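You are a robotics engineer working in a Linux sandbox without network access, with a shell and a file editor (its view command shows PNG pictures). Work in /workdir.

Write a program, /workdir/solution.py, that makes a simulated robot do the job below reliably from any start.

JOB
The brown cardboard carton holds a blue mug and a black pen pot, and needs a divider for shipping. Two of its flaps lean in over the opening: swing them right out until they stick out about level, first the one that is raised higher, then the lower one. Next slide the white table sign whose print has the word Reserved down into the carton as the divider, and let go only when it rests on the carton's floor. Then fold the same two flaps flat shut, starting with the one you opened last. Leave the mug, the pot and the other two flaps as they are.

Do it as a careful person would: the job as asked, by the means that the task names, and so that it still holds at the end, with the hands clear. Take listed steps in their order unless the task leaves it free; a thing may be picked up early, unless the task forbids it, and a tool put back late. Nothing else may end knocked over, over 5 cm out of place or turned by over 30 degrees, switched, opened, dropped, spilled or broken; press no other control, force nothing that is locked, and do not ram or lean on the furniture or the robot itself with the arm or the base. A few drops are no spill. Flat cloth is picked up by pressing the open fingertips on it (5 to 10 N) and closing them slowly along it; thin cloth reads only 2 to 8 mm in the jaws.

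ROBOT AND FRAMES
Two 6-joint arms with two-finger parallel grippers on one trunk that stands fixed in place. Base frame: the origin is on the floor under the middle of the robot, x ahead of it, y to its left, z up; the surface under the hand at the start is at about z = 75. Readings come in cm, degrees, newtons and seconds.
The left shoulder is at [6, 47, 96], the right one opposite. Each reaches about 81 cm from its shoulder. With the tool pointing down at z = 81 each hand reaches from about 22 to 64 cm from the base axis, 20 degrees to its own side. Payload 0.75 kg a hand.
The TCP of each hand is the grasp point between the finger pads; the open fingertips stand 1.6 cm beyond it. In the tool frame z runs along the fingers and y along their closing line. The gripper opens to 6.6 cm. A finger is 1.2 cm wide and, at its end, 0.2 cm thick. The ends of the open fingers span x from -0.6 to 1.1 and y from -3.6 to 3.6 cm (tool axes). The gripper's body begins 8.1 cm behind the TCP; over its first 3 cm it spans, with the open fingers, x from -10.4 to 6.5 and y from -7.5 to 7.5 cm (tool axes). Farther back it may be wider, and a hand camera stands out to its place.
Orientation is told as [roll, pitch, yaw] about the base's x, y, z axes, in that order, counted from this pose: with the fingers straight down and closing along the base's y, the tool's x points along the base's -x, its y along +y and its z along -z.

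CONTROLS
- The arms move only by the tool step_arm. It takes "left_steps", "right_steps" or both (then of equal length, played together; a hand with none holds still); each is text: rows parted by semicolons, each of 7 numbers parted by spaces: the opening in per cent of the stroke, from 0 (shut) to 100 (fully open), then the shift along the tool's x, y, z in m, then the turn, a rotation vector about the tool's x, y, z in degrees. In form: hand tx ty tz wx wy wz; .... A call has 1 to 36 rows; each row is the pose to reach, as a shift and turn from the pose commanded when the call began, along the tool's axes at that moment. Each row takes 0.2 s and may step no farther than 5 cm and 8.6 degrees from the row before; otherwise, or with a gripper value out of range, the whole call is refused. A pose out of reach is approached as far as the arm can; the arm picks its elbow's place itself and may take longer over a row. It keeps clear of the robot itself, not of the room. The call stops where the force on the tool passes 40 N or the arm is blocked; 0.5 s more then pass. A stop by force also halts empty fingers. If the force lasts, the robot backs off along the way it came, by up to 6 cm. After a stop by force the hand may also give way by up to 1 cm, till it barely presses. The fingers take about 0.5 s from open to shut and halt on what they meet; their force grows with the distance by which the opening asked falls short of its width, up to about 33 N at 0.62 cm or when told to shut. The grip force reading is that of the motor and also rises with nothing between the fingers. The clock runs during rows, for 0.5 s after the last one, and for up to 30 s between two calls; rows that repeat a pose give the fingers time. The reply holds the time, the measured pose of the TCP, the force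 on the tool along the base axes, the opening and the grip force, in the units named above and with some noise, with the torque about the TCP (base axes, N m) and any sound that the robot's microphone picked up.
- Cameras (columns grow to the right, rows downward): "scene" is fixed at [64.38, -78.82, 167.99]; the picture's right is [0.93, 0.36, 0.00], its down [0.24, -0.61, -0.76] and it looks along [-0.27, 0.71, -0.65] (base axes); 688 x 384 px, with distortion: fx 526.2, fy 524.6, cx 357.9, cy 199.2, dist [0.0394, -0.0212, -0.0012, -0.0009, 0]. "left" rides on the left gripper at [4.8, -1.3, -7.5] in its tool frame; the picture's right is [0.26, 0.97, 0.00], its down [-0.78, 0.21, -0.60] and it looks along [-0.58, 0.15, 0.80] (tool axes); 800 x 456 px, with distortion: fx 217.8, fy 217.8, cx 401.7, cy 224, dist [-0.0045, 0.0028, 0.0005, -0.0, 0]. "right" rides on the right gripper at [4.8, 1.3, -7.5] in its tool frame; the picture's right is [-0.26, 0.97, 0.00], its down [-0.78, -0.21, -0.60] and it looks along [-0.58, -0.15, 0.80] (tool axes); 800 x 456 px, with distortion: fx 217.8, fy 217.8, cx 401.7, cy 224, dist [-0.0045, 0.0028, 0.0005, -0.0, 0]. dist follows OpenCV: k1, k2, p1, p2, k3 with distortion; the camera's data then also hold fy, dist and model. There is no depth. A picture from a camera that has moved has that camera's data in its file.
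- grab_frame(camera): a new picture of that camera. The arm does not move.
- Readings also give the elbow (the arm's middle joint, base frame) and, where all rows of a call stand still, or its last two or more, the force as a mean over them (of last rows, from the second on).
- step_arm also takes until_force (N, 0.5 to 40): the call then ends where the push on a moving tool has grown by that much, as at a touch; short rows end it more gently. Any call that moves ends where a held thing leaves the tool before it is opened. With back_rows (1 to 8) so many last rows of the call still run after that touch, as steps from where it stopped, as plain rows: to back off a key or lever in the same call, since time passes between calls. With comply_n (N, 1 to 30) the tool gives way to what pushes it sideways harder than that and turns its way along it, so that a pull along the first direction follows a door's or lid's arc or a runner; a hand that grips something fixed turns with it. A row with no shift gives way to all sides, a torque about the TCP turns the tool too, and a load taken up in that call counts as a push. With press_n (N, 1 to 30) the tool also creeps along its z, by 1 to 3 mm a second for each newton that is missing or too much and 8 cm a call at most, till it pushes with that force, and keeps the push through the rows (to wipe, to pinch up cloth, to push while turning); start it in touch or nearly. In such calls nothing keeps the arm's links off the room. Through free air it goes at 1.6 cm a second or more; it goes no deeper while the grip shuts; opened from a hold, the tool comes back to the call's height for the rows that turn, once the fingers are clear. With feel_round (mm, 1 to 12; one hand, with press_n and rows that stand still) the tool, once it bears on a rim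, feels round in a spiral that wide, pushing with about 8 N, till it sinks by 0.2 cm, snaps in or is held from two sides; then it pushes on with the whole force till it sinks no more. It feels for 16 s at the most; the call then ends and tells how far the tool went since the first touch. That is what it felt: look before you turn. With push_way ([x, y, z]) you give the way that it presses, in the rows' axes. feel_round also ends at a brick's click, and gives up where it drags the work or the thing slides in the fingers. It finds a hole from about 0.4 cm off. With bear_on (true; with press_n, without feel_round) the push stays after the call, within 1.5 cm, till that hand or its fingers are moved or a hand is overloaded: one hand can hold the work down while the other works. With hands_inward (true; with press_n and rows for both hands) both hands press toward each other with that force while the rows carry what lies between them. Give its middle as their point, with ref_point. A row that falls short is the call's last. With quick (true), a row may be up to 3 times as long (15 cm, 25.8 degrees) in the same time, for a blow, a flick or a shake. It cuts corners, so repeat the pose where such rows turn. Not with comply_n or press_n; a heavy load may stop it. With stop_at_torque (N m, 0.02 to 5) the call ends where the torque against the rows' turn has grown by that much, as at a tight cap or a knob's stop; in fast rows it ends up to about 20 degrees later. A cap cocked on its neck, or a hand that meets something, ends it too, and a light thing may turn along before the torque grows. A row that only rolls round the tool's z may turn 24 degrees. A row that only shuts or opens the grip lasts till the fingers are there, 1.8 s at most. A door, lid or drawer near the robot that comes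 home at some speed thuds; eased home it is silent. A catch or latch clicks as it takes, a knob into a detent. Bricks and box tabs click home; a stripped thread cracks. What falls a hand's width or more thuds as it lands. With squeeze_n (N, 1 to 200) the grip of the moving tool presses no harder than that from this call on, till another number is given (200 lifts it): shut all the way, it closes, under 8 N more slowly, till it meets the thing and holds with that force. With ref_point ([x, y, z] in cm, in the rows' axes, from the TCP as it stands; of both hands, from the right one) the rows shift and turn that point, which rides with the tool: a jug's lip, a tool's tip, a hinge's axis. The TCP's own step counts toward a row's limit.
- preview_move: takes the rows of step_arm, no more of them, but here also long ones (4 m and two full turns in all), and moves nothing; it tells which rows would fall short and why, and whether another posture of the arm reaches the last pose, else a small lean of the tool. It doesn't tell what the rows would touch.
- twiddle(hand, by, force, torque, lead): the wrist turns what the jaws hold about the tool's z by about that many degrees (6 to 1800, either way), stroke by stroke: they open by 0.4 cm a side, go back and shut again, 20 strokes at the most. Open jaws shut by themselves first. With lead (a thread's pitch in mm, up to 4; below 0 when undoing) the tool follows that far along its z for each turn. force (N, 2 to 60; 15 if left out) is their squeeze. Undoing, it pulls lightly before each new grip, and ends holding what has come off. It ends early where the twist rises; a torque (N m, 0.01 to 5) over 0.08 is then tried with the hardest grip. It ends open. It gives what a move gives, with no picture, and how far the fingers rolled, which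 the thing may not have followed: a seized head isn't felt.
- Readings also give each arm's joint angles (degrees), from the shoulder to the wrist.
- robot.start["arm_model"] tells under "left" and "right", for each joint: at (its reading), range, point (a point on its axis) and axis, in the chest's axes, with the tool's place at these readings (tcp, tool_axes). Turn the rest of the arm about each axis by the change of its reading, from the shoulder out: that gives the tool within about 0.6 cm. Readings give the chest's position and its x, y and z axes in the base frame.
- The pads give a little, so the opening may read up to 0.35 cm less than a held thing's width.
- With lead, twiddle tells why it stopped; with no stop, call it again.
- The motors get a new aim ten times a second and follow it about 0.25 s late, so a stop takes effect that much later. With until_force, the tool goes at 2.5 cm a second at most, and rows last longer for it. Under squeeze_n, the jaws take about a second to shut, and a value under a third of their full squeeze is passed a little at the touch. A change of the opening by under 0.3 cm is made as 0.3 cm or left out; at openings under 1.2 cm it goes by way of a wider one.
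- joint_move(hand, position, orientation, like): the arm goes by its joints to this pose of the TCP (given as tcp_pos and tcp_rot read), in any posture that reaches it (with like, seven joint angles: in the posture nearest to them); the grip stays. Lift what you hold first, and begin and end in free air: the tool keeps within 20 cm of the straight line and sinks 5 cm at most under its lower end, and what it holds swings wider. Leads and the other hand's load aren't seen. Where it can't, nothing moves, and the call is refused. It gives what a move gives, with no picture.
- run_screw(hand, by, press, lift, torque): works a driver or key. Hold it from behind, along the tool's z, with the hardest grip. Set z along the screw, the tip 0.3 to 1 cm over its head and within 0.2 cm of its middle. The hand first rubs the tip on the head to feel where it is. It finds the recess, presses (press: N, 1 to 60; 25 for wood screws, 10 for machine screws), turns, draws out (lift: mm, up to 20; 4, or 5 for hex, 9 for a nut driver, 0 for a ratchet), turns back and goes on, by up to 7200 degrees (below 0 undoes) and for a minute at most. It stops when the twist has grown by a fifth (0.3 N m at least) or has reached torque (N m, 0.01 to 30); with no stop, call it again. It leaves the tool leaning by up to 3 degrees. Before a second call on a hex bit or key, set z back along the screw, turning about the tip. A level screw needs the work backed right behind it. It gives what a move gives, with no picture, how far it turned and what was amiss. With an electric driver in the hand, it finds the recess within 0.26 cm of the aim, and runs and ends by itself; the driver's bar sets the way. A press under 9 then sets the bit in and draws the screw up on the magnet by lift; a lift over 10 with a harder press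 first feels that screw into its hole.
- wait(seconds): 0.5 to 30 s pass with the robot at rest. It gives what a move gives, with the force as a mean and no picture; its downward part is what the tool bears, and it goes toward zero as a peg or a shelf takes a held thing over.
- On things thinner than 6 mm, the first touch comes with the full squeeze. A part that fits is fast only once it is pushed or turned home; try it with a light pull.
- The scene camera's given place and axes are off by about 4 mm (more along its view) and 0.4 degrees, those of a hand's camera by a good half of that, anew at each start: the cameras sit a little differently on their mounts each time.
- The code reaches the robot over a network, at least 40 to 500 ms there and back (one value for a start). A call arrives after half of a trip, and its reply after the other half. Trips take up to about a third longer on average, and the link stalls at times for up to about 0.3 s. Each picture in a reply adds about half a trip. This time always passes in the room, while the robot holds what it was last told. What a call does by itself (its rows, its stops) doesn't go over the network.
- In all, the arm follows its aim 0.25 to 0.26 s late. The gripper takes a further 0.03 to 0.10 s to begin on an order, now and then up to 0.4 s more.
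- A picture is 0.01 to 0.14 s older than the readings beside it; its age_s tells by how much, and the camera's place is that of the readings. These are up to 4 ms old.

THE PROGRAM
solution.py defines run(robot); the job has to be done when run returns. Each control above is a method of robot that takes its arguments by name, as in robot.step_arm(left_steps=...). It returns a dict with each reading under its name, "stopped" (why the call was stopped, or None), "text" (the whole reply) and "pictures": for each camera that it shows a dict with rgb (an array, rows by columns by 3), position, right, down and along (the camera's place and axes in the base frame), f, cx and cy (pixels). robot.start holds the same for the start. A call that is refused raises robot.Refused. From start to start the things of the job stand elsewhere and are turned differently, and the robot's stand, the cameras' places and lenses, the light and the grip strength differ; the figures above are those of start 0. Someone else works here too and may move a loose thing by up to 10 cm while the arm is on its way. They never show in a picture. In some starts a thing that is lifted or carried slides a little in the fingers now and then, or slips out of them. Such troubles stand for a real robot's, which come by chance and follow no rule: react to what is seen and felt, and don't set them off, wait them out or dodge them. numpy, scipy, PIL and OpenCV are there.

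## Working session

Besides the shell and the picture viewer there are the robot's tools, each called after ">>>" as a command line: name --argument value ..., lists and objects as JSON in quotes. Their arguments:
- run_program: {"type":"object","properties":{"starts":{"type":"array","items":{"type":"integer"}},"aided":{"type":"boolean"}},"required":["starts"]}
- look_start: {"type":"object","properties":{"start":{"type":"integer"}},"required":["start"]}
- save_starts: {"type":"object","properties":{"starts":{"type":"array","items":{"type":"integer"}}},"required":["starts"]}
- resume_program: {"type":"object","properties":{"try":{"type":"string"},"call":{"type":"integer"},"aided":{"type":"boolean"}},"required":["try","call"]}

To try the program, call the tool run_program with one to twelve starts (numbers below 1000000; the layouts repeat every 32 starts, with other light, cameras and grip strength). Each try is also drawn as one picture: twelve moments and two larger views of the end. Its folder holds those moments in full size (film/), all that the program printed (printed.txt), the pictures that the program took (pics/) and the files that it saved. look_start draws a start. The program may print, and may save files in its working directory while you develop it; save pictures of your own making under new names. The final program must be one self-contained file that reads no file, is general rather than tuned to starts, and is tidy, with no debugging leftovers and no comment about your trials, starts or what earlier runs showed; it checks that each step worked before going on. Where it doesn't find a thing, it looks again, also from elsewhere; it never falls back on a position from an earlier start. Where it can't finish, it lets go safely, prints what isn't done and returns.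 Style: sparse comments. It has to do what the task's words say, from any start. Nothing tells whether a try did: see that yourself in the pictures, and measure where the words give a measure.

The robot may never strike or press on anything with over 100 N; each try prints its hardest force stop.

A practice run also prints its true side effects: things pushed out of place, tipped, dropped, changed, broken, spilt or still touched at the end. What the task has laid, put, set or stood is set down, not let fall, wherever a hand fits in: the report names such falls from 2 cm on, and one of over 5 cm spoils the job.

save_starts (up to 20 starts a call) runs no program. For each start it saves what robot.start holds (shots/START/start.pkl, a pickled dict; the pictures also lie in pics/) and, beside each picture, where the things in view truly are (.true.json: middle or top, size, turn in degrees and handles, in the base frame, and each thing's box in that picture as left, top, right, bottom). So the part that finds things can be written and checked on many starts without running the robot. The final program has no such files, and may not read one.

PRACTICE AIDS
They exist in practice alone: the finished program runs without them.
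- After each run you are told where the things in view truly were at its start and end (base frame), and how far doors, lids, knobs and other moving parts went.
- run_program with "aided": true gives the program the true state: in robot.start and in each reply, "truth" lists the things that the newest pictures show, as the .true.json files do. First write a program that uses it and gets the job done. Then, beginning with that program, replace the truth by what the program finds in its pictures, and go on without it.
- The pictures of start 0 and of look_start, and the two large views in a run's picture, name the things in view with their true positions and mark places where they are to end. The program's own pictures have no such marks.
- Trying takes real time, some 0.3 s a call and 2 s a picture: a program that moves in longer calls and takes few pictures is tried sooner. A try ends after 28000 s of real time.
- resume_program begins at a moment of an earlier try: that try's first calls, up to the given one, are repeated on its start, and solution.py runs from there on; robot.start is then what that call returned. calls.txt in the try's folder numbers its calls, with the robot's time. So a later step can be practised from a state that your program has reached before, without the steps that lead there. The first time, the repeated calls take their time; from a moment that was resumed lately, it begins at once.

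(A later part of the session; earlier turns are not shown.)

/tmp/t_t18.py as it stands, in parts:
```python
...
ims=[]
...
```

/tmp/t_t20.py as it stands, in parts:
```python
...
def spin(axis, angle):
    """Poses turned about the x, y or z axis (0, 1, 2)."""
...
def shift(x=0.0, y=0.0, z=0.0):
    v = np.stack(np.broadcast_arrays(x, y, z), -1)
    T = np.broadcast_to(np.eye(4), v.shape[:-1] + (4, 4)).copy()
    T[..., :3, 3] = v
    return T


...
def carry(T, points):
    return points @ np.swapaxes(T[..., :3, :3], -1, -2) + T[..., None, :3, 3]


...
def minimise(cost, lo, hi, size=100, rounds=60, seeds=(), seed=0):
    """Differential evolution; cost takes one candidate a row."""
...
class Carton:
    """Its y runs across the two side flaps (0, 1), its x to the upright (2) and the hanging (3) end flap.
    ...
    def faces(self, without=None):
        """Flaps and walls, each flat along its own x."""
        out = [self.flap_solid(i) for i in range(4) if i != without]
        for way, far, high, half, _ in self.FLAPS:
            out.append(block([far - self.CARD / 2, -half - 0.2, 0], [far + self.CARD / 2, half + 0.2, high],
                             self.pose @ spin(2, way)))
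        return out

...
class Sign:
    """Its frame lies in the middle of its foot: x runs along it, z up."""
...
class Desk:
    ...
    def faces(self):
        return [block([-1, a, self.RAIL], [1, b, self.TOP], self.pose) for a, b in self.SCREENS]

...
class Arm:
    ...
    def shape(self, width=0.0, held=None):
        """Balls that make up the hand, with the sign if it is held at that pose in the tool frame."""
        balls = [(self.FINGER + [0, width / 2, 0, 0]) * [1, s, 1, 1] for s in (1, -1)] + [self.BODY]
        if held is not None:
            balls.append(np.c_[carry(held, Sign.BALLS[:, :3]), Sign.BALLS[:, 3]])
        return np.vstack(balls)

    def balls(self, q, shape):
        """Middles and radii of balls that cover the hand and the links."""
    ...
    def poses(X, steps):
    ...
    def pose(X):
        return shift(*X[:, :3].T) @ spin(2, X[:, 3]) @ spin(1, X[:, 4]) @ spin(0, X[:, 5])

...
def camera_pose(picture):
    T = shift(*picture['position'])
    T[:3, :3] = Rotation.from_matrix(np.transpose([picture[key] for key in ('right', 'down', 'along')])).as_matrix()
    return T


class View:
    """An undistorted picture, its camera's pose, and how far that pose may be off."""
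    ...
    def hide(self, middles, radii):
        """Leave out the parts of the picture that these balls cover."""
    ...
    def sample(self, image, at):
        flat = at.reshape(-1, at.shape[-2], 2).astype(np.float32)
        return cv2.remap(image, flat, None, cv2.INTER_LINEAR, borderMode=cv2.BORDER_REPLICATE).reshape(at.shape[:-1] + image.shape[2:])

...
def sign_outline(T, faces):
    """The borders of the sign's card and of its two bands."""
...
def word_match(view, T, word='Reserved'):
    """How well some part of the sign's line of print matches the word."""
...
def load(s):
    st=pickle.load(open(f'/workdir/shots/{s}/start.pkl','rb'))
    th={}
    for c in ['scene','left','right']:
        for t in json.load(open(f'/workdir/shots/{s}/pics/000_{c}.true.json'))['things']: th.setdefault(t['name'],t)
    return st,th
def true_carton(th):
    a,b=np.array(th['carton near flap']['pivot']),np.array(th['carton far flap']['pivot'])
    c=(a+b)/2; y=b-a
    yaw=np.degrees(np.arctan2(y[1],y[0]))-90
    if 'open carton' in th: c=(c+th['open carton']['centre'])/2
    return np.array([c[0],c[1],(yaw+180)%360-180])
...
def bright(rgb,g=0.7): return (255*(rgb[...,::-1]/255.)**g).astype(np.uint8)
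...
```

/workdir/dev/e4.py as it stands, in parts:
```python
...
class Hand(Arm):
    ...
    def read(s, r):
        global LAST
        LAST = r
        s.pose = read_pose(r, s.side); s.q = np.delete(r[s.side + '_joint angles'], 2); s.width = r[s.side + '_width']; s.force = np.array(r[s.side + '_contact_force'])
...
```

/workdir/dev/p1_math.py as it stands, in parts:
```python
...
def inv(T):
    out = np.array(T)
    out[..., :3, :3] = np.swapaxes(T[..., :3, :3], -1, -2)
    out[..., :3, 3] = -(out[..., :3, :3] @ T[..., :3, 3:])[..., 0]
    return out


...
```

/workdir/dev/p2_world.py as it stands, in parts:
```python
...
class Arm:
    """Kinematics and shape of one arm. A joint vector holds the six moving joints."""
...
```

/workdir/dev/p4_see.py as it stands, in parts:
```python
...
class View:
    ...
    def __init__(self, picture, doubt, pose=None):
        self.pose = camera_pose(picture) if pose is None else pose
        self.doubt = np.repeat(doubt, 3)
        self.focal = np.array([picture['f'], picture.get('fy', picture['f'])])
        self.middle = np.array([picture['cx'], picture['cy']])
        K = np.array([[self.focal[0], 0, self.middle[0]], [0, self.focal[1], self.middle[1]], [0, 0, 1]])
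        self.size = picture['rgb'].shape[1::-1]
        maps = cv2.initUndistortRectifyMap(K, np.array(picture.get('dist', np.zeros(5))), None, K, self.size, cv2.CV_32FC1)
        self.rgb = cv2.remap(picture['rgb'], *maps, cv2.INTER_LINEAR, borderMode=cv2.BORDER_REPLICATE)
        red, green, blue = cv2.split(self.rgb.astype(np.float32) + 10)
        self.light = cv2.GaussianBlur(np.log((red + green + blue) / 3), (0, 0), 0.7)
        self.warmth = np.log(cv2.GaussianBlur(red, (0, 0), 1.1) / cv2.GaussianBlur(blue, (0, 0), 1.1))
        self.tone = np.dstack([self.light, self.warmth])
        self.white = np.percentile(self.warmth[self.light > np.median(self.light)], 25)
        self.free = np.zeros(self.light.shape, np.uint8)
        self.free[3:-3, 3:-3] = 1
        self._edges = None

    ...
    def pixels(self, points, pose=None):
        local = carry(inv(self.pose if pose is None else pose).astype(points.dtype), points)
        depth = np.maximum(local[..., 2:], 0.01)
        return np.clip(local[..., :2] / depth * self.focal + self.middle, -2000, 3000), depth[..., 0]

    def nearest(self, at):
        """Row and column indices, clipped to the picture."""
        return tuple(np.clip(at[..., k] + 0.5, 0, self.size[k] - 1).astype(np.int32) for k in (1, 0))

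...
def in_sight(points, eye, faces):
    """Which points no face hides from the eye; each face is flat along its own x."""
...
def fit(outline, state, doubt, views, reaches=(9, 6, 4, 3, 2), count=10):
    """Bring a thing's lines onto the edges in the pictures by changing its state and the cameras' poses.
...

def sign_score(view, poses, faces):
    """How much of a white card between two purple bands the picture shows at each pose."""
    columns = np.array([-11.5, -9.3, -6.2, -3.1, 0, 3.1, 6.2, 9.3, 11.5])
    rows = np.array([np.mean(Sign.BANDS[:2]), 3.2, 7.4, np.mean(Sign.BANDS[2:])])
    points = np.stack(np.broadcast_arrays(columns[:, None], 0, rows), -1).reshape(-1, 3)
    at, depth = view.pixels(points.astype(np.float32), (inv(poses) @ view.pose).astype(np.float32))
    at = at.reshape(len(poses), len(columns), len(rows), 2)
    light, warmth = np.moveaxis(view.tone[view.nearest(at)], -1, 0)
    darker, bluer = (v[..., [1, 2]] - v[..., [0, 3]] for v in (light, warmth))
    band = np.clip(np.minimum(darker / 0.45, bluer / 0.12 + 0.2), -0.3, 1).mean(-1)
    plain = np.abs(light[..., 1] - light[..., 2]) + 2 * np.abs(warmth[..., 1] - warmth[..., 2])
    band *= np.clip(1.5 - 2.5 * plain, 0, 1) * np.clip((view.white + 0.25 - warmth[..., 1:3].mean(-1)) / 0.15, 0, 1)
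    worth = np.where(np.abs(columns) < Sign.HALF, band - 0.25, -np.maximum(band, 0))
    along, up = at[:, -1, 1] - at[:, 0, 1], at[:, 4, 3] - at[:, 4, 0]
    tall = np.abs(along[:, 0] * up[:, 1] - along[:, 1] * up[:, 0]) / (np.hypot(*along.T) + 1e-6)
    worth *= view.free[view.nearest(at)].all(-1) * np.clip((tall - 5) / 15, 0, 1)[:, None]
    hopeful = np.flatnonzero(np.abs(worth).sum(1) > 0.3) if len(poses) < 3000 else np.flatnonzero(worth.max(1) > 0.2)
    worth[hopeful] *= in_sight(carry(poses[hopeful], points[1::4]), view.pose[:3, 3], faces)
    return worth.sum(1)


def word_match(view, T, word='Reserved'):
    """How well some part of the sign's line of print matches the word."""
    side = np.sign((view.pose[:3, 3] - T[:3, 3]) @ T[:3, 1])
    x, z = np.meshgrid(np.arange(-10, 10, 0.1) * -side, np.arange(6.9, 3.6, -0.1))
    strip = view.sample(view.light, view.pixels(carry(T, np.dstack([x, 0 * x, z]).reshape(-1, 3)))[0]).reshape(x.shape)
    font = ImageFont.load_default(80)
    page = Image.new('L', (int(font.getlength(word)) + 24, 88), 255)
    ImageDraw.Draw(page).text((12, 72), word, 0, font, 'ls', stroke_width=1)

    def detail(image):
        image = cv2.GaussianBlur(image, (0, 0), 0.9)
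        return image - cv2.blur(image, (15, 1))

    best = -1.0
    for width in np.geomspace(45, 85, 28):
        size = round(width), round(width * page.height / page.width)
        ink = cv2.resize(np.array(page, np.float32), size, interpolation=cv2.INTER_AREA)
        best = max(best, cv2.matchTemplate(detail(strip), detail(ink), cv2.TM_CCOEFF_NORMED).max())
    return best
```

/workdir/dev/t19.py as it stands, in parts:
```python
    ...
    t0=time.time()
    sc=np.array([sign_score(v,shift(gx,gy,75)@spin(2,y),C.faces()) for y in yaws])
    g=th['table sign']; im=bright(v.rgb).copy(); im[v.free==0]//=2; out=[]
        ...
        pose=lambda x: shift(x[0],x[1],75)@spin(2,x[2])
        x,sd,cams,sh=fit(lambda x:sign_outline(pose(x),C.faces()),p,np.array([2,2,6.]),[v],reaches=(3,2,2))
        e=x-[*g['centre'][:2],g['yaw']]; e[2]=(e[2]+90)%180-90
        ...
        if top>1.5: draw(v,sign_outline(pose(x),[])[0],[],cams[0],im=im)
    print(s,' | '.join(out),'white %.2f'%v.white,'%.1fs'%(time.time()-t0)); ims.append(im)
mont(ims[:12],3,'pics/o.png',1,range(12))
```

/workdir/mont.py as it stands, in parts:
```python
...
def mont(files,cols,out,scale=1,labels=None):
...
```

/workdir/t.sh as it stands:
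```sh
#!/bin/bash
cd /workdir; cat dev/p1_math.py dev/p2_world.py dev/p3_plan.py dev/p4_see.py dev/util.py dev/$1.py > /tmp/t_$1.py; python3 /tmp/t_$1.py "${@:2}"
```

View /workdir/pics/o.png

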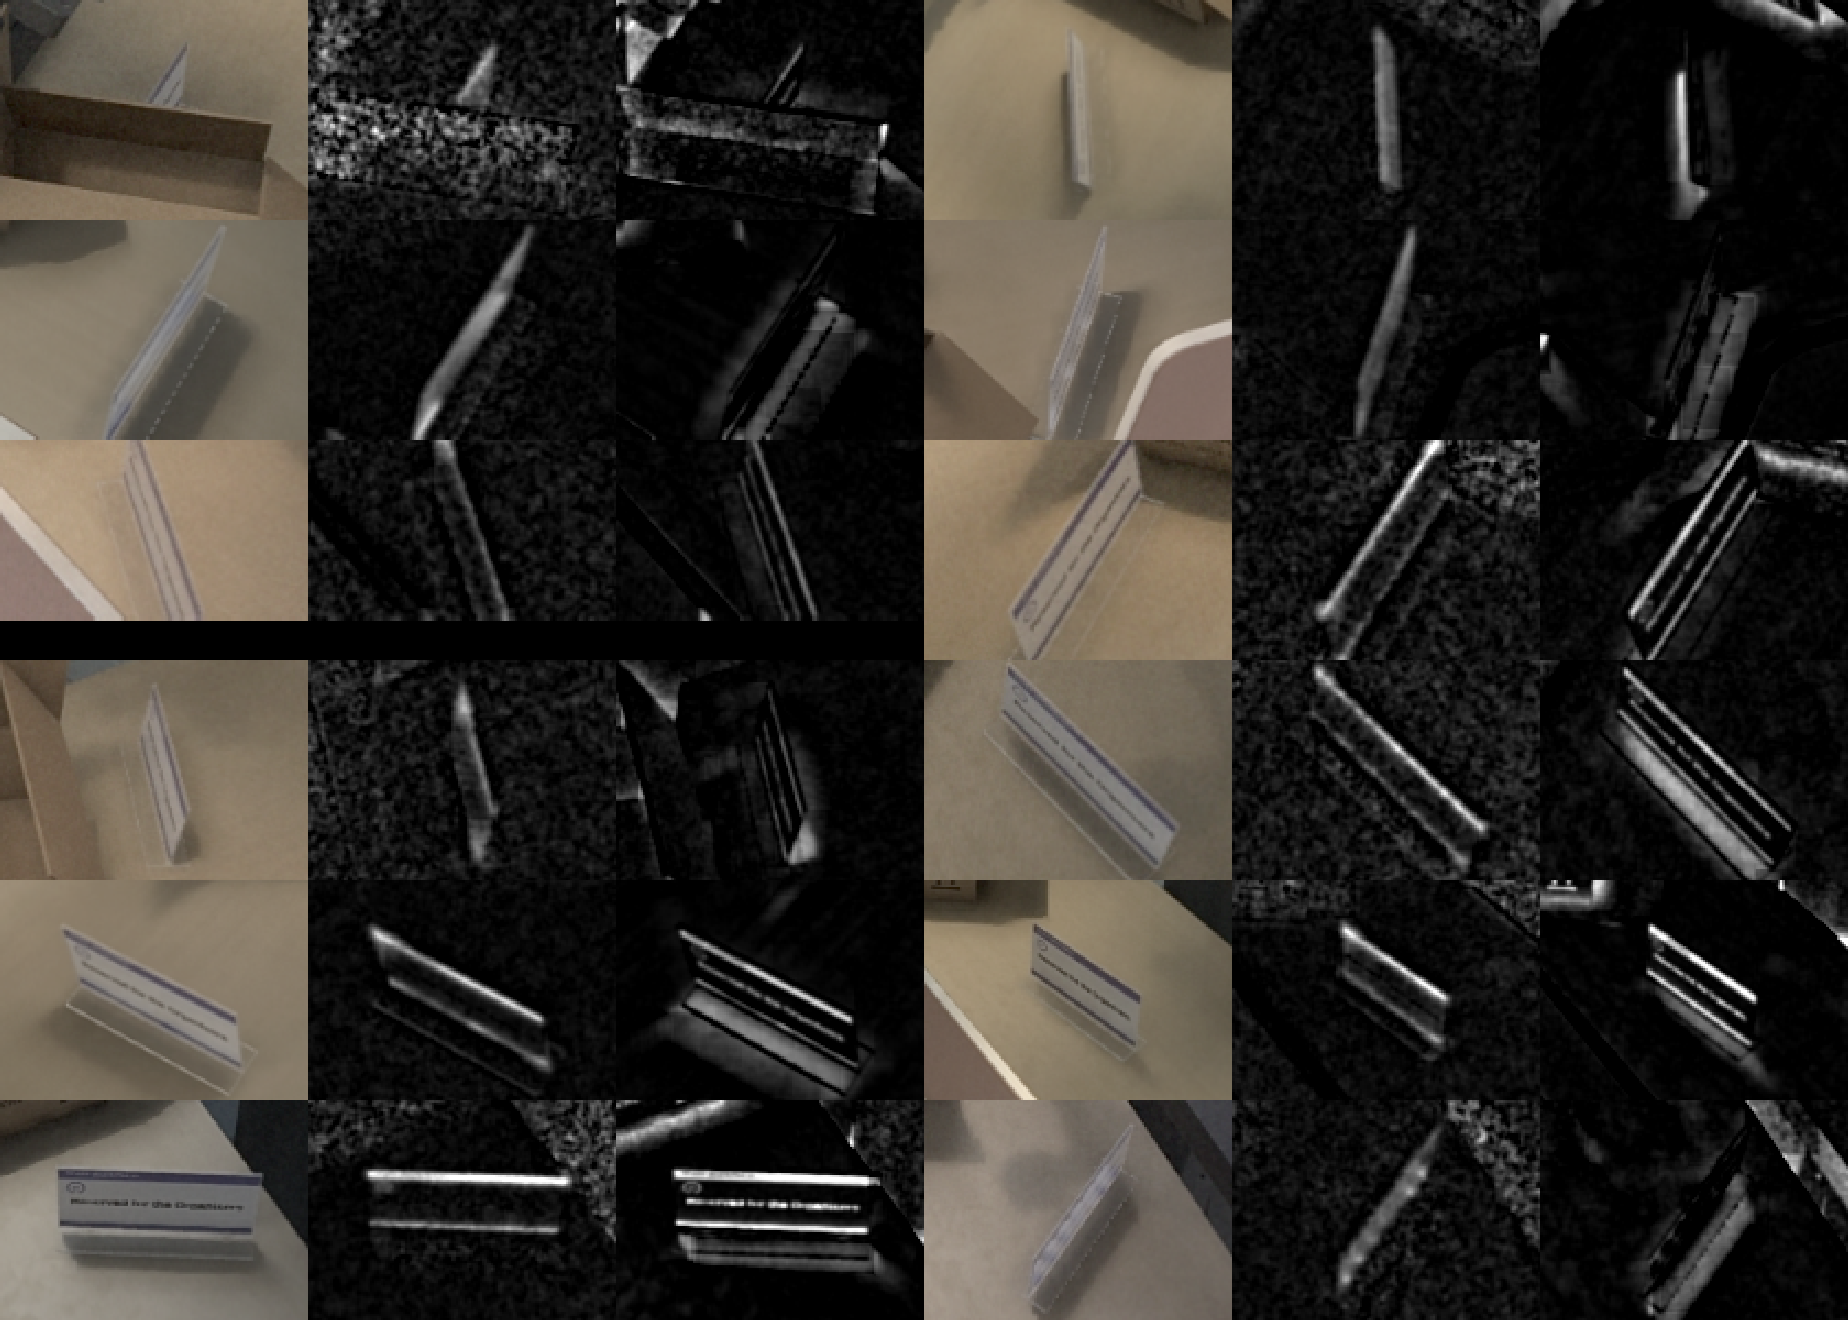

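```bash
cd /workdir; python3 - <<'E'
s=open('dev/p4_see.py').read()
a=s.index('def sign_score'); b=s.index('def word_match')
s=s[:a]+'''def sign_score(view, poses, faces, slack=0):
    """How much of a pale card between two purple bands the picture shows at each pose."""
    columns = np.array([-12, -9.2, -6.2, -3.1, 0, 3.1, 6.2, 9.2, 12])
    rows = np.array([np.mean(Sign.BANDS[:2]), 3.2, 7.4, np.mean(Sign.BANDS[2:])])
    points = np.stack(np.broadcast_arrays(columns[:, None], 0, rows), -1).reshape(-1, 3)
    at = view.pixels(points.astype(np.float32), (inv(poses) @ view.pose).astype(np.float32))[0]
    at = at.reshape(len(poses), len(columns), len(rows), 2)
    pixel = view.nearest(at)
    purple = cv2.dilate(view.purple, np.ones((2 * slack + 1,) * 2, np.uint8))[pixel]
    along, up = at[:, -1, 1] - at[:, 0, 1], at[:, 4, 3] - at[:, 4, 0]
    tall = np.abs(along[:, 0] * up[:, 1] - along[:, 1] * up[:, 0]) / (np.hypot(*along.T) + 1e-6)
    light = view.light[pixel]
    flaw = view.purple[pixel][..., 1:3].mean(-1) + np.clip(2 * np.abs(light[..., 1] - light[..., 2]) - 0.3, 0, 1)
    flaw += np.clip(3 * (light[..., [0, 3]].min(-1) - light[..., 1:3].min(-1)), 0, 1)
    bands = 0.35 * (purple[..., 0] + purple[..., 3]) + 0.3 * np.minimum(purple[..., 0], purple[..., 3])
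    inside = np.maximum(bands - 0.6 * flaw * np.clip((tall - 8) / 12, 0, 1)[:, None], 0) - 0.2
    worth = np.where(np.abs(columns) < Sign.HALF, inside, -view.purple[pixel][..., [0, 3]].mean(-1))
    worth *= view.free[pixel].all(-1) * np.clip(tall / 20, 0.3, 1)[:, None]
    hopeful = np.flatnonzero((worth.max(1) > 0.1) | (len(poses) < 3000))
    worth[hopeful] *= in_sight(carry(poses[hopeful], points[1::4]), view.pose[:3, 3], faces)
    return worth.sum(1)


'''+s[b:]
s=s.replace('''        self.white = np.percentile(self.warmth[self.light > np.median(self.light)], 25)
''','''        red, green, blue = (np.log(cv2.GaussianBlur(c, (0, 0), 0.9) + 15) for c in (red, green, blue))
        ridge = cv2.morphologyEx(blue + 0.9 * red - 1.9 * green, cv2.MORPH_TOPHAT, np.ones((25, 25), np.uint8))
        self.purple = np.clip((ridge - 0.035) / 0.11, 0, 1) * np.clip((self.light - 3.1) / 0.5, 0, 1)
''')
open('dev/p4_see.py','w').write(s)
s=open('dev/t19.py').read()
s=s.replace("C.faces()) for y in yaws","C.faces(),2) for y in yaws").replace("'white %.2f'%v.white,","")
s=s.replace("        x,sd,cams","        p,top2=minimise(lambda X:-sign_score(v,shift(X[:,0],X[:,1],75)@spin(2,X[:,2]),C.faces()),p-[4,4,12],p+[4,4,12],40,25,p); top=-top2\n        x,sd,cams")
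open('dev/t19.py','w').write(s)
E
./t.sh t19
```

```text
0  1.0 [71.3 57.9 95.5] sh 0.40 w 0.39 |  2.0 [ 81.8  72.3 113. ] sh 0.77 w 0.35 |  1.0 [71.2 42.1 84. ] sh 0.36 w 0.31 2.3s
1 *5.1 [-0.1  1.4 -0.2] sh 1.00 w 0.40 |  3.2 [105.1   5.8 103.7] sh 0.99 w 0.42 |  1.6 [107.8 -26.5 112.9] sh 0.99 w 0.44 2.5s
2 *4.1 [-2.5  1.5  0.1] sh 0.84 w 0.44 |  3.0 [102.7 -32.5 113.9] sh 0.61 w 0.32 |  1.2 [ 46.  -62.8  97.4] sh 0.30 w 0.24 2.5s
3  3.9 [105.1 -15.1 104.3] sh 1.00 w 0.45 |  2.7 [105.9 -19.1 103.4] sh 0.92 w 0.45 |  0.9 [ 98.8 -33.8 166.4] sh 0.35 w 0.45 2.7s
4  1.9 [ 94.1 -14.5  97. ] sh 0.59 w 0.38 |  1.0 [92.9 -4.8 97.1] sh 0.36 w 0.38 |  0.9 [32.1 39.5 23.6] sh 0.35 w 0.41 2.7s
5 *3.8 [ 0.3  0.2 -0.4] sh 0.99 w 0.40 |  0.7 [78.5 33.6 88.9] sh 0.20 w 0.42 |  1.4 [42.8 10.9 78. ] sh 0.59 w 0.36 2.7s
6  2.0 [100.3 -15.6 104.1] sh 0.99 w 0.39 |  1.1 [ 33.  -46.3  88.4] sh 0.49 w 0.37 |  1.0 [103.4 -47.7 113.8] sh 0.79 w 0.29 2.8s
7  0.8 [ 83.6 -42.5  61.8] sh 0.24 w 0.30 |  1.7 [111.1 -25.6 113.7] sh 0.67 w 0.38 |  1.2 [ 86.5 -62.8  86.3] sh 0.20 w 0.33 2.7s
8  0.4 [ 31.4 -58.1  93.6] sh 0.44 w 0.43 | *0.1 [ 0.5 -0.4 -1.2] sh 0.48 w 0.35 |  0.1 [ 59.9 -60.2 124.9] sh 0.12 w 0.35 2.7s
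9  5.2 [ 99.1  -9.5 103.7] sh 0.96 w 0.44 |  0.8 [ 90.9 -36.6   2.8] sh 0.31 w 0.31 |  2.1 [100.9 -18.2 100.6] sh 0.49 w 0.39 2.8s
10  5.3 [ 95.2 -19.7 103.5] sh 0.99 w 0.44 |  2.6 [ 97.3 -28.5 103.5] sh 0.67 w 0.42 |  1.7 [ 92.8 -10.9 105. ] sh 0.61 w 0.39 2.4s
11  5.5 [100.3 -19.6 103.6] sh 1.00 w 0.43 | *2.1 [ 0.4  0.3 -0.3] sh 0.97 w 0.39 |  3.1 [102.1 -27.9 102.6] sh 0.80 w 0.46 2.7s
12  3.2 [102.2 -43.7 114.2] sh 0.99 w 0.34 |  1.9 [ 99.4 -11.8 104. ] sh 0.75 w 0.39 | *1.1 [-0.4  0.1 -0.4] sh 0.98 w 0.43 2.4s
13  3.4 [ 95.8  -5.1 104.5] sh 0.99 w 0.39 | *2.9 [ 0.4 -0.8  1.7] sh 0.96 w 0.37 |  0.7 [ 93.8 -15.3  23.8] sh 0.44 w 0.26 2.4s
14  2.4 [ 99.8   0.4 104.5] sh 0.98 w 0.47 |  0.8 [ 87.7 -21.  167.2] sh 0.29 w 0.39 |  1.7 [ 97.5   9.4 104. ] sh 0.57 w 0.40 2.4s
15  3.4 [105.7 -25.9 103.9] sh 0.97 w 0.38 | *3.0 [ 0.  -0.7  0.5] sh 0.96 w 0.45 |  1.5 [108.3 -57.4 113.8] sh 0.95 w 0.34 2.7s
16 *1.4 [0.6 0.3 0.3] sh 0.93 w 0.42 |  1.3 [79.  36.  85.6] sh 0.28 w 0.44 |  0.9 [79.2 27.6 92.4] sh 0.30 w 0.43 2.6s
17  5.5 [100.7 -18.3 104.2] sh 0.89 w 0.40 |  2.4 [103.6 -51.5 116.3] sh 0.80 w 0.50 |  1.8 [ 98.7 -10.1 102.3] sh 0.56 w 0.41 2.8s
18  1.0 [ 32.   31.7 110.4] sh 0.43 w 0.41 |  0.6 [ 46.  -59.   84.4] sh 0.23 w 0.38 |  0.3 [ 73.2 -62.7  30.4] sh 0.30 w 0.20 2.6s
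19 *2.8 [-0.3 -0.4 -0.3] sh 0.99 w 0.49 | *1.2 [-3.   7.3 -0.7] sh 0.73 w 0.44 |  0.7 [81.4 11.5 90.2] sh 0.23 w 0.39 2.8s
20  1.0 [78.1  7.4 84.9] sh 0.21 w 0.42 |  1.0 [78.2 24.3 86. ] sh 0.27 w 0.44 |  0.3 [ 31.4 -52.5 106.4] sh 0.21 w 0.39 2.7s
21 *5.0 [ 0.6  0.3 -0.2] sh 0.99 w 0.39 |  2.1 [32.8 50.6 23. ] sh 0.52 w 0.40 |  1.6 [50.2 56.7 16.1] sh 0.50 w 0.45 2.6s
22 *3.6 [-1.4  2.1  0.1] sh 0.87 w 0.40 |  0.7 [ 42.9 -55.7  93.1] sh 0.41 w 0.39 | *1.6 [-3.7 -3.7  3.5] sh 0.77 w 0.40 2.5s
23 *3.7 [-0.6 -0.8 -0.1] sh 0.98 w 0.49 |  1.5 [108.  -53.6  84.2] sh 0.98 w 0.31 |  0.9 [ 50.3 -59.8  10. ] sh 0.24 w 0.36 2.7s
24 *5.0 [ 0.2  0.8 -0. ] sh 1.00 w 0.43 |  3.0 [ 95.4 -14.1 102.2] sh 0.96 w 0.44 |  1.9 [25.8 15.1  4. ] sh 0.52 w 0.38 2.5s
25 *5.6 [ 0.7 -0.5  0.6] sh 1.00 w 0.55 |  2.3 [45.6 46.4 78.6] sh 0.51 w 0.40 |  2.3 [42.  28.1 78.3] sh 0.64 w 0.54 2.6s
26  0.3 [ 35.  -57.3  81.6] sh 0.18 w 0.32 |  0.8 [103.1 -31.6 114.2] sh 0.36 w 0.31 | *0.5 [-1.  -0.4  0. ] sh 0.37 w 0.33 2.7s
27  3.4 [104.5 -13.7 103.9] sh 0.94 w 0.37 | *3.0 [-0.3  1.  -0.1] sh 0.99 w 0.42 |  1.1 [107.2 -45.3 114.7] sh 0.93 w 0.47 2.4s
28  2.7 [ 89.   71.1 112.4] sh 0.97 w 0.30 | *0.8 [ 0.6 -1.6 -0.1] sh 0.97 w 0.34 |  0.9 [ 29.9  48.3 137.8] sh 0.46 w 0.35 2.6s
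29  4.5 [ 99.2 -19.3 104.6] sh 0.99 w 0.38 |  2.7 [102.1 -50.9 114.8] sh 0.95 w 0.45 |  0.8 [ 91.2 -44.  170.2] sh 0.46 w 0.41 2.8s
30 *4.1 [-0.6 -0.8  0.3] sh 1.00 w 0.43 |  1.4 [76.3 64.9 80.7] sh 0.14 w 0.36 |  1.5 [76.  38.2 83.6] sh 0.21 w 0.43 3.0s
31 *3.0 [-1.1 -1.1  0.1] sh 0.99 w 0.40 |  2.5 [107.  -47.4 113.7] sh 0.99 w 0.36 |  1.9 [104.  -15.4 104.1] sh 0.95 w 0.35 2.8s
```

```bash
cd /workdir; cat > dev/t21.py <<'E'
np.set_printoptions(linewidth=200,precision=2,suppress=True)
OUT=pickle.load(open('dev/handerr.pkl','rb')); ims=[]; lab=[]; DATA=[]
rooms={1:(84.6,-21.5),7:(90,-26),13:(74.8,-32.4)}
for s in (1,7,13):
    st,th=load(s); tc=true_carton(th); C=Carton(*tc,-35,-60,3,128); g=th['table sign']
    L,P=pickle.load(open(f'runs/008_start{s}/log.pkl','rb'))
    D=[o for o in OUT if o['s']==s]
    signs=[('R',np.r_[g['centre'][:2],g['yaw']]),('T',np.r_[np.add(rooms[s],(20.3,27)),104]),('L',np.r_[np.add(rooms[s],(23,-6)),114])]
    for p,o in zip([p for p in P if p['cam']!='scene'],D):
        pic=p['r']['pictures'][p['cam']]
        v=View(pic,(0.5,1),o['tool']@inv(o['pose'])@camera_pose(pic))
        a=Arm(st,p['cam']); m,r=a.balls(p['q'],a.shape(0)); v.hide(carry(o['tool']@inv(o['pose']),m),r)
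        pose=lambda x: shift(x[0],x[1],75)@spin(2,x[2])
        for name,x0 in signs:
            x,top=minimise(lambda X:-sign_score(v,shift(X[:,0],X[:,1],75)@spin(2,X[:,2]),C.faces()),x0-[3,3,6],x0+[3,3,6],40,15,x0)
            if -top<2.5: continue
            x,sd,cams,sh=fit(lambda x:sign_outline(pose(x),C.faces()),x,np.array([2,2,6.]),[v],reaches=(4,3,2))
            v2=View(pic,(1,1),cams[0]); T=pose(x); eye=(inv(T)@cams[0])[:3,3]
            side=np.sign(eye[1]); X,Z=np.meshgrid(np.arange(-10,10,0.1)*-side,np.arange(6.9,3.6,-0.1))
            at=v2.pixels(carry(T,np.dstack([X,0*X,Z]).reshape(-1,3)))[0]
            strip=v2.sample(bright(v2.rgb),at).reshape(33,200,3)
            w=word_match(v2,T); DATA.append((name,v2.sample(v2.light,at).reshape(33,200)))
            print(s,p['cam'],name,'%.1f'%-top,x-x0,sd,'%.2f'%(sh[0,0]/sh[0,1]),'eye',eye.round(),'w %.2f'%w)
            ims.append(cv2.copyMakeBorder(cv2.resize(strip,None,fx=2,fy=2),24,0,0,0,0)); lab.append('%s %.2f'%(name,w))
pickle.dump(DATA,open('dev/strips.pkl','wb'))
mont(ims,4,'pics/o.png',1,lab)
E
./t.sh t21
```

```text
1 left T 5.6 [ 0.46 -0.2   0.76] [1.3  1.26 1.63] 1.00 eye [38. 78. 51.] w 0.41
1 left T 5.6 [ 3.36 -0.57  1.92] [1.03 1.11 2.13] 0.95 eye [24. 64. 34.] w 0.49
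1 left T 3.1 [3.05 2.35 2.28] [1.58 1.33 3.3 ] 0.70 eye [42. 82. 31.] w 0.39
1 left R 4.0 [0.2  0.33 0.52] [0.78 0.75 1.09] 0.97 eye [-23.  14.  37.] w 0.45
1 left T 5.6 [ 0.55 -0.27  0.64] [1.17 1.22 1.78] 0.88 eye [24. 71. 50.] w 0.41
1 left T 5.6 [ 0.7  -0.28  0.25] [1.03 1.21 1.97] 0.84 eye [19. 72. 44.] w 0.39
1 left T 5.6 [ 3.88 -0.12  1.5 ] [1.08 1.26 2.35] 0.86 eye [18. 80. 40.] w 0.39
1 right R 2.7 [ 0.09  0.08 -0.23] [1.25 1.49 1.97] 0.97 eye [-48. -59.  51.] w 0.39
1 right R 3.0 [-0.22 -0.14  0.39] [1.27 1.52 2.07] 0.98 eye [-49. -59.  51.] w 0.36
1 right R 3.0 [ 0.07  0.53 -0.25] [1.21 1.4  1.76] 0.98 eye [-35. -57.  59.] w 0.42
1 right T 2.5 [-0.44 -0.45 -1.13] [1.56 1.4  2.76] 0.95 eye [-29.  81.  59.] w 0.36
1 right R 2.6 [0.21 0.5  0.37] [1.1  1.28 1.39] 0.91 eye [-50. -39.  40.] w 0.37
1 right T 3.8 [0.38 0.08 1.01] [1.6  1.4  4.04] 0.96 eye [-9. 96. 40.] w 0.50
1 right T 4.3 [ 0.86 -0.03  0.29] [1.42 1.36 2.86] 0.93 eye [-17.  95.  45.] w 0.42
1 right T 4.3 [ 0.43  0.08 -0.9 ] [1.42 1.34 2.8 ] 0.94 eye [-19.  94.  44.] w 0.40
1 right T 3.5 [ 0.14 -0.18  0.34] [1.37 1.29 2.23] 0.94 eye [-14.  77.  57.] w 0.42
1 right T 5.0 [-0.06  0.17  0.57] [1.22 1.18 1.97] 0.87 eye [-12.  66.  53.] w 0.43
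1 right T 2.6 [-0.7  -0.31  0.41] [1.61 1.48 2.86] 0.97 eye [-23.  94.  63.] w 0.38
1 right R 4.6 [-0.39  0.55  0.38] [1.3 1.4 2. ] 0.87 eye [-27. -77.  58.] w 0.48
1 right R 3.0 [-0.08  0.47  0.57] [1.14 1.32 1.45] 0.81 eye [-42. -48.  52.] w 0.41
1 right T 3.2 [-1.05  1.4  -0.22] [1.64 1.41 2.53] 0.69 eye [-21.  87.  52.] w 0.38
1 right R 2.7 [-0.22  0.16  0.87] [1.15 1.4  2.08] 0.92 eye [-41. -51.  42.] w 0.35
1 right T 2.7 [-0.35 -0.25 -2.21] [1.63 1.27 4.44] 0.77 eye [-2. 81. 39.] w 0.45
1 right T 2.8 [ 0.49 -0.01 -0.2 ] [1.57 1.39 3.17] 0.87 eye [-27.  96.  44.] w 0.44
7 left T 4.0 [ 0.55 -1.05 -0.13] [1.57 1.34 2.07] 0.99 eye [53. 67. 51.] w 0.43
7 left T 5.6 [ 0.68 -1.18  0.03] [1.33 1.2  2.06] 0.99 eye [36. 71. 37.] w 0.42
7 left T 3.6 [ 0.53 -1.06  0.01] [1.66 1.39 2.44] 0.99 eye [55. 78. 45.] w 0.41
7 left T 4.2 [ 0.57 -1.28  0.01] [1.6  1.36 2.08] 0.99 eye [57. 75. 43.] w 0.37
7 left L 3.5 [ 1.43 -1.37 -0.78] [1.71 1.62 1.62] 0.94 eye [109.  54.  42.] w 0.24
7 left T 4.9 [ 1.13 -1.36 -0.47] [1.51 1.32 2.07] 0.99 eye [43. 80. 50.] w 0.40
7 left T 5.6 [ 1.28 -1.19 -0.03] [1.46 1.33 1.87] 0.99 eye [44. 82. 51.] w 0.42
7 left T 5.4 [ 0.7  -1.08  0.19] [1.4  1.18 2.34] 0.99 eye [36. 68. 33.] w 0.41
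7 left R 3.2 [1.05 0.29 0.91] [1.21 1.11 1.68] 1.00 eye [-29. -31.  43.] w 0.38
7 left T 3.2 [ 0.74 -1.3  -1.41] [1.63 1.3  4.01] 0.99 eye [13. 83. 42.] w 0.41
7 left T 4.8 [ 3.11 -2.36  3.21] [1.75 1.45 3.55] 0.96 eye [62. 83. 26.] w 0.38
7 left L 3.2 [ 0.95 -0.67  2.48] [1.6  1.47 2.8 ] 0.99 eye [90. 44. 36.] w 0.42
7 left T 5.6 [ 1.17 -0.87  1.01] [1.29 1.15 1.86] 0.86 eye [48. 55. 35.] w 0.43
7 left L 3.0 [ 1.66 -1.73  0.01] [1.6  1.54 1.73] 0.98 eye [88. 36. 35.] w 0.41
7 left T 4.9 [ 1.08 -1.76 -0.19] [1.39 1.21 1.68] 0.99 eye [54. 56. 35.] w 0.40
7 left T 5.6 [ 0.3  -1.63 -0.64] [1.4  1.25 1.75] 0.93 eye [49. 73. 30.] w 0.41
7 left R 4.3 [0.23 0.71 0.16] [0.62 0.66 1.03] 0.99 eye [-20.  12.  34.] w 0.61
7 left T 4.6 [ 0.66 -1.05 -0.72] [1.5  1.34 2.34] 0.99 eye [33. 83. 53.] w 0.45
7 left T 4.8 [ 0.6  -1.06 -0.39] [1.53 1.36 2.75] 1.00 eye [28. 89. 49.] w 0.46
7 right R 3.5 [1.98 2.32 2.92] [1.38 1.58 2.23] 0.96 eye [-42. -80.  52.] w 0.46
7 right R 2.7 [2.26 2.98 2.32] [1.49 1.64 2.63] 0.91 eye [-41. -83.  50.] w 0.45
7 right T 2.7 [ 3.05  0.98 -2.79] [1.69 1.54 4.5 ] 0.78 eye [-25.  97.  50.] w 0.40
7 right R 4.7 [0.61 1.66 1.62] [1.26 1.58 2.75] 0.92 eye [-19. -71.  50.] w 0.36
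7 right R 3.3 [ 0.15 -0.33 -0.83] [1.37 1.56 2.7 ] 0.99 eye [-27. -80.  56.] w 0.39
7 right T 3.2 [-0.52 -0.68 -0.52] [1.61 1.49 3.04] 0.93 eye [-22.  87.  56.] w 0.48
7 right R 3.2 [-0.36 -0.02  1.18] [1.33 1.52 2.68] 0.98 eye [-24. -79.  53.] w 0.46
7 right R 3.7 [ 0.16  0.   -0.24] [1.25 1.43 2.54] 0.98 eye [-23. -71.  48.] w 0.50
7 right R 3.1 [-1.27 -0.7   0.54] [1.48 1.57 3.48] 0.93 eye [-33. -69.  56.] w 0.37
7 right T 4.4 [-0.53 -1.38  1.1 ] [1.57 1.36 2.55] 0.99 eye [-8. 89. 56.] w 0.37
7 right R 3.8 [0.45 0.71 1.64] [1.31 1.53 2.88] 0.99 eye [-47. -67.  40.] w 0.39
7 right R 5.4 [0.32 0.13 0.24] [1.11 1.27 1.56] 0.99 eye [-36. -48.  51.] w 0.46
7 right R 4.2 [0.28 0.64 0.91] [1.24 1.27 2.25] 0.94 eye [-16. -78.  50.] w 0.46
7 right T 4.3 [ 0.03 -0.6   0.64] [1.42 1.29 2.56] 0.97 eye [-21.  74.  50.] w 0.39
7 right R 3.8 [-0.04  0.01  2.22] [1.27 1.38 2.39] 0.96 eye [-21. -80.  49.] w 0.43
7 right T 4.6 [0.67 0.16 1.21] [1.43 1.29 2.49] 0.93 eye [-23.  79.  49.] w 0.38
7 right T 2.7 [ 0.67 -1.11  0.86] [1.59 1.44 2.93] 0.98 eye [ 5. 96. 60.] w 0.40
7 right T 4.4 [ 3.13  2.74 -1.16] [1.62 1.43 4.22] 0.97 eye [-24. 105.  32.] w 0.36
7 right T 4.6 [-0.5  -1.43 -0.17] [1.71 1.54 5.05] 0.82 eye [-22. 100.  27.] w 0.40
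7 right T 5.0 [ 2.42 -0.46  4.48] [1.5  1.41 4.24] 0.93 eye [-10.  99.  32.] w 0.39
7 right T 3.0 [ 2.98 -1.13  2.09] [1.75 1.44 3.66] 0.98 eye [ -3. 101.  51.] w 0.42
13 left L 3.1 [ 0.82  0.54 -0.25] [1.5  1.46 1.  ] 0.99 eye [89. 28. 43.] w 0.41
13 left L 2.7 [-0.12  1.93  1.28] [1.63 1.57 2.76] 0.90 eye [91. 34. 35.] w 0.21
13 left T 5.0 [ 0.88  0.26 -0.66] [1.33 1.19 1.52] 0.99 eye [43. 65. 51.] w 0.43
13 left T 5.1 [ 0.96  0.04 -0.68] [1.32 1.2  1.49] 0.99 eye [42. 67. 52.] w 0.40
13 left R 2.9 [ 0.22  0.23 -0.08] [1.07 0.84 1.31] 0.99 eye [-11. -24.  52.] w 0.44
13 left R 3.9 [ 0.37 -0.34  1.48] [1.16 0.97 1.52] 0.97 eye [-19. -29.  42.] w 0.38
13 left T 5.6 [ 1.16 -0.25 -0.81] [1.09 1.12 1.66] 0.99 eye [26. 62. 44.] w 0.40
13 left T 5.6 [ 0.94 -0.07 -0.65] [1.16 1.12 1.51] 0.99 eye [30. 59. 49.] w 0.40
13 left T 2.9 [ 3.02 -1.11 -0.21] [1.59 1.35 2.07] 0.99 eye [57. 65. 59.] w 0.43
13 right R 5.4 [0.05 1.53 0.14] [1.31 1.54 2.63] 0.98 eye [  4. -81.  51.] w 0.44
13 right T 3.1 [ 0.11  0.63 -1.74] [1.56 1.37 3.11] 0.91 eye [-25.  82.  51.] w 0.41
13 right R 4.0 [0.22 1.26 1.4 ] [1.31 1.42 2.74] 0.85 eye [  2. -83.  50.] w 0.38
13 right R 5.6 [-0.09  1.33 -0.47] [1.19 1.18 2.77] 0.94 eye [  9. -74.  33.] w 0.47
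13 right R 3.9 [-0.49  1.03 -0.29] [1.31 1.51 2.18] 0.99 eye [  8. -74.  62.] w 0.42
13 right T 4.0 [-0.64  0.54 -1.42] [1.47 1.31 2.29] 0.99 eye [-20.  75.  62.] w 0.41
13 right R 3.7 [-0.47  2.15  0.84] [1.3  1.58 2.19] 0.99 eye [ 13. -73.  59.] w 0.43
13 right T 4.7 [ 0.82  1.21 -0.64] [1.42 1.27 2.15] 0.99 eye [-21.  71.  59.] w 0.38
13 right T 4.0 [0.69 0.36 0.67] [1.17 1.11 2.13] 1.00 eye [-7. 65. 41.] w 0.45
13 right T 3.2 [ 0.54 -0.76  0.37] [1.27 1.12 2.29] 1.00 eye [-6. 64. 40.] w 0.47
13 right R 5.6 [0.31 1.42 0.83] [1.21 1.19 2.04] 1.00 eye [  2. -68.  51.] w 0.43
13 right T 5.6 [ 1.24  1.5  -0.55] [1.33 1.26 2.17] 0.92 eye [-12.  78.  51.] w 0.38
13 right R 4.5 [0.03 0.9  1.05] [1.21 1.27 2.86] 0.99 eye [  4. -71.  41.] w 0.46
13 right R 5.6 [-0.41  2.11 -1.11] [1.17 1.16 2.33] 1.00 eye [ 13. -67.  38.] w 0.52
13 right R 4.8 [-0.6  -3.21  0.41] [1.14 1.65 2.47] 0.55 eye [  9. -65.  35.] w 0.53
13 right T 4.6 [0.05 0.66 0.57] [1.3  1.23 2.11] 0.99 eye [-7. 65. 57.] w 0.40
13 right T 5.2 [0.55 0.39 0.76] [1.1  1.11 1.89] 1.00 eye [-4. 55. 52.] w 0.38
13 right T 3.2 [ 0.5   0.68 -1.09] [1.52 1.39 2.59] 0.99 eye [-19.  81.  65.] w 0.44
13 right R 5.5 [0.26 0.02 2.52] [1.33 1.29 2.82] 1.00 eye [  3. -88.  45.] w 0.39
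13 right T 3.4 [ 0.82  0.56 -0.17] [1.48 1.35 2.58] 0.86 eye [-31.  85.  45.] w 0.37
13 right R 5.5 [0.17 1.13 0.32] [1.16 1.18 2.36] 1.00 eye [  1. -65.  43.] w 0.47
13 right R 5.6 [0.15 0.83 0.39] [1.19 1.05 3.55] 1.00 eye [  3. -76.  28.] w 0.45
13 right T 3.1 [0.86 0.42 2.85] [1.38 1.29 3.  ] 0.92 eye [-13.  85.  47.] w 0.40
```

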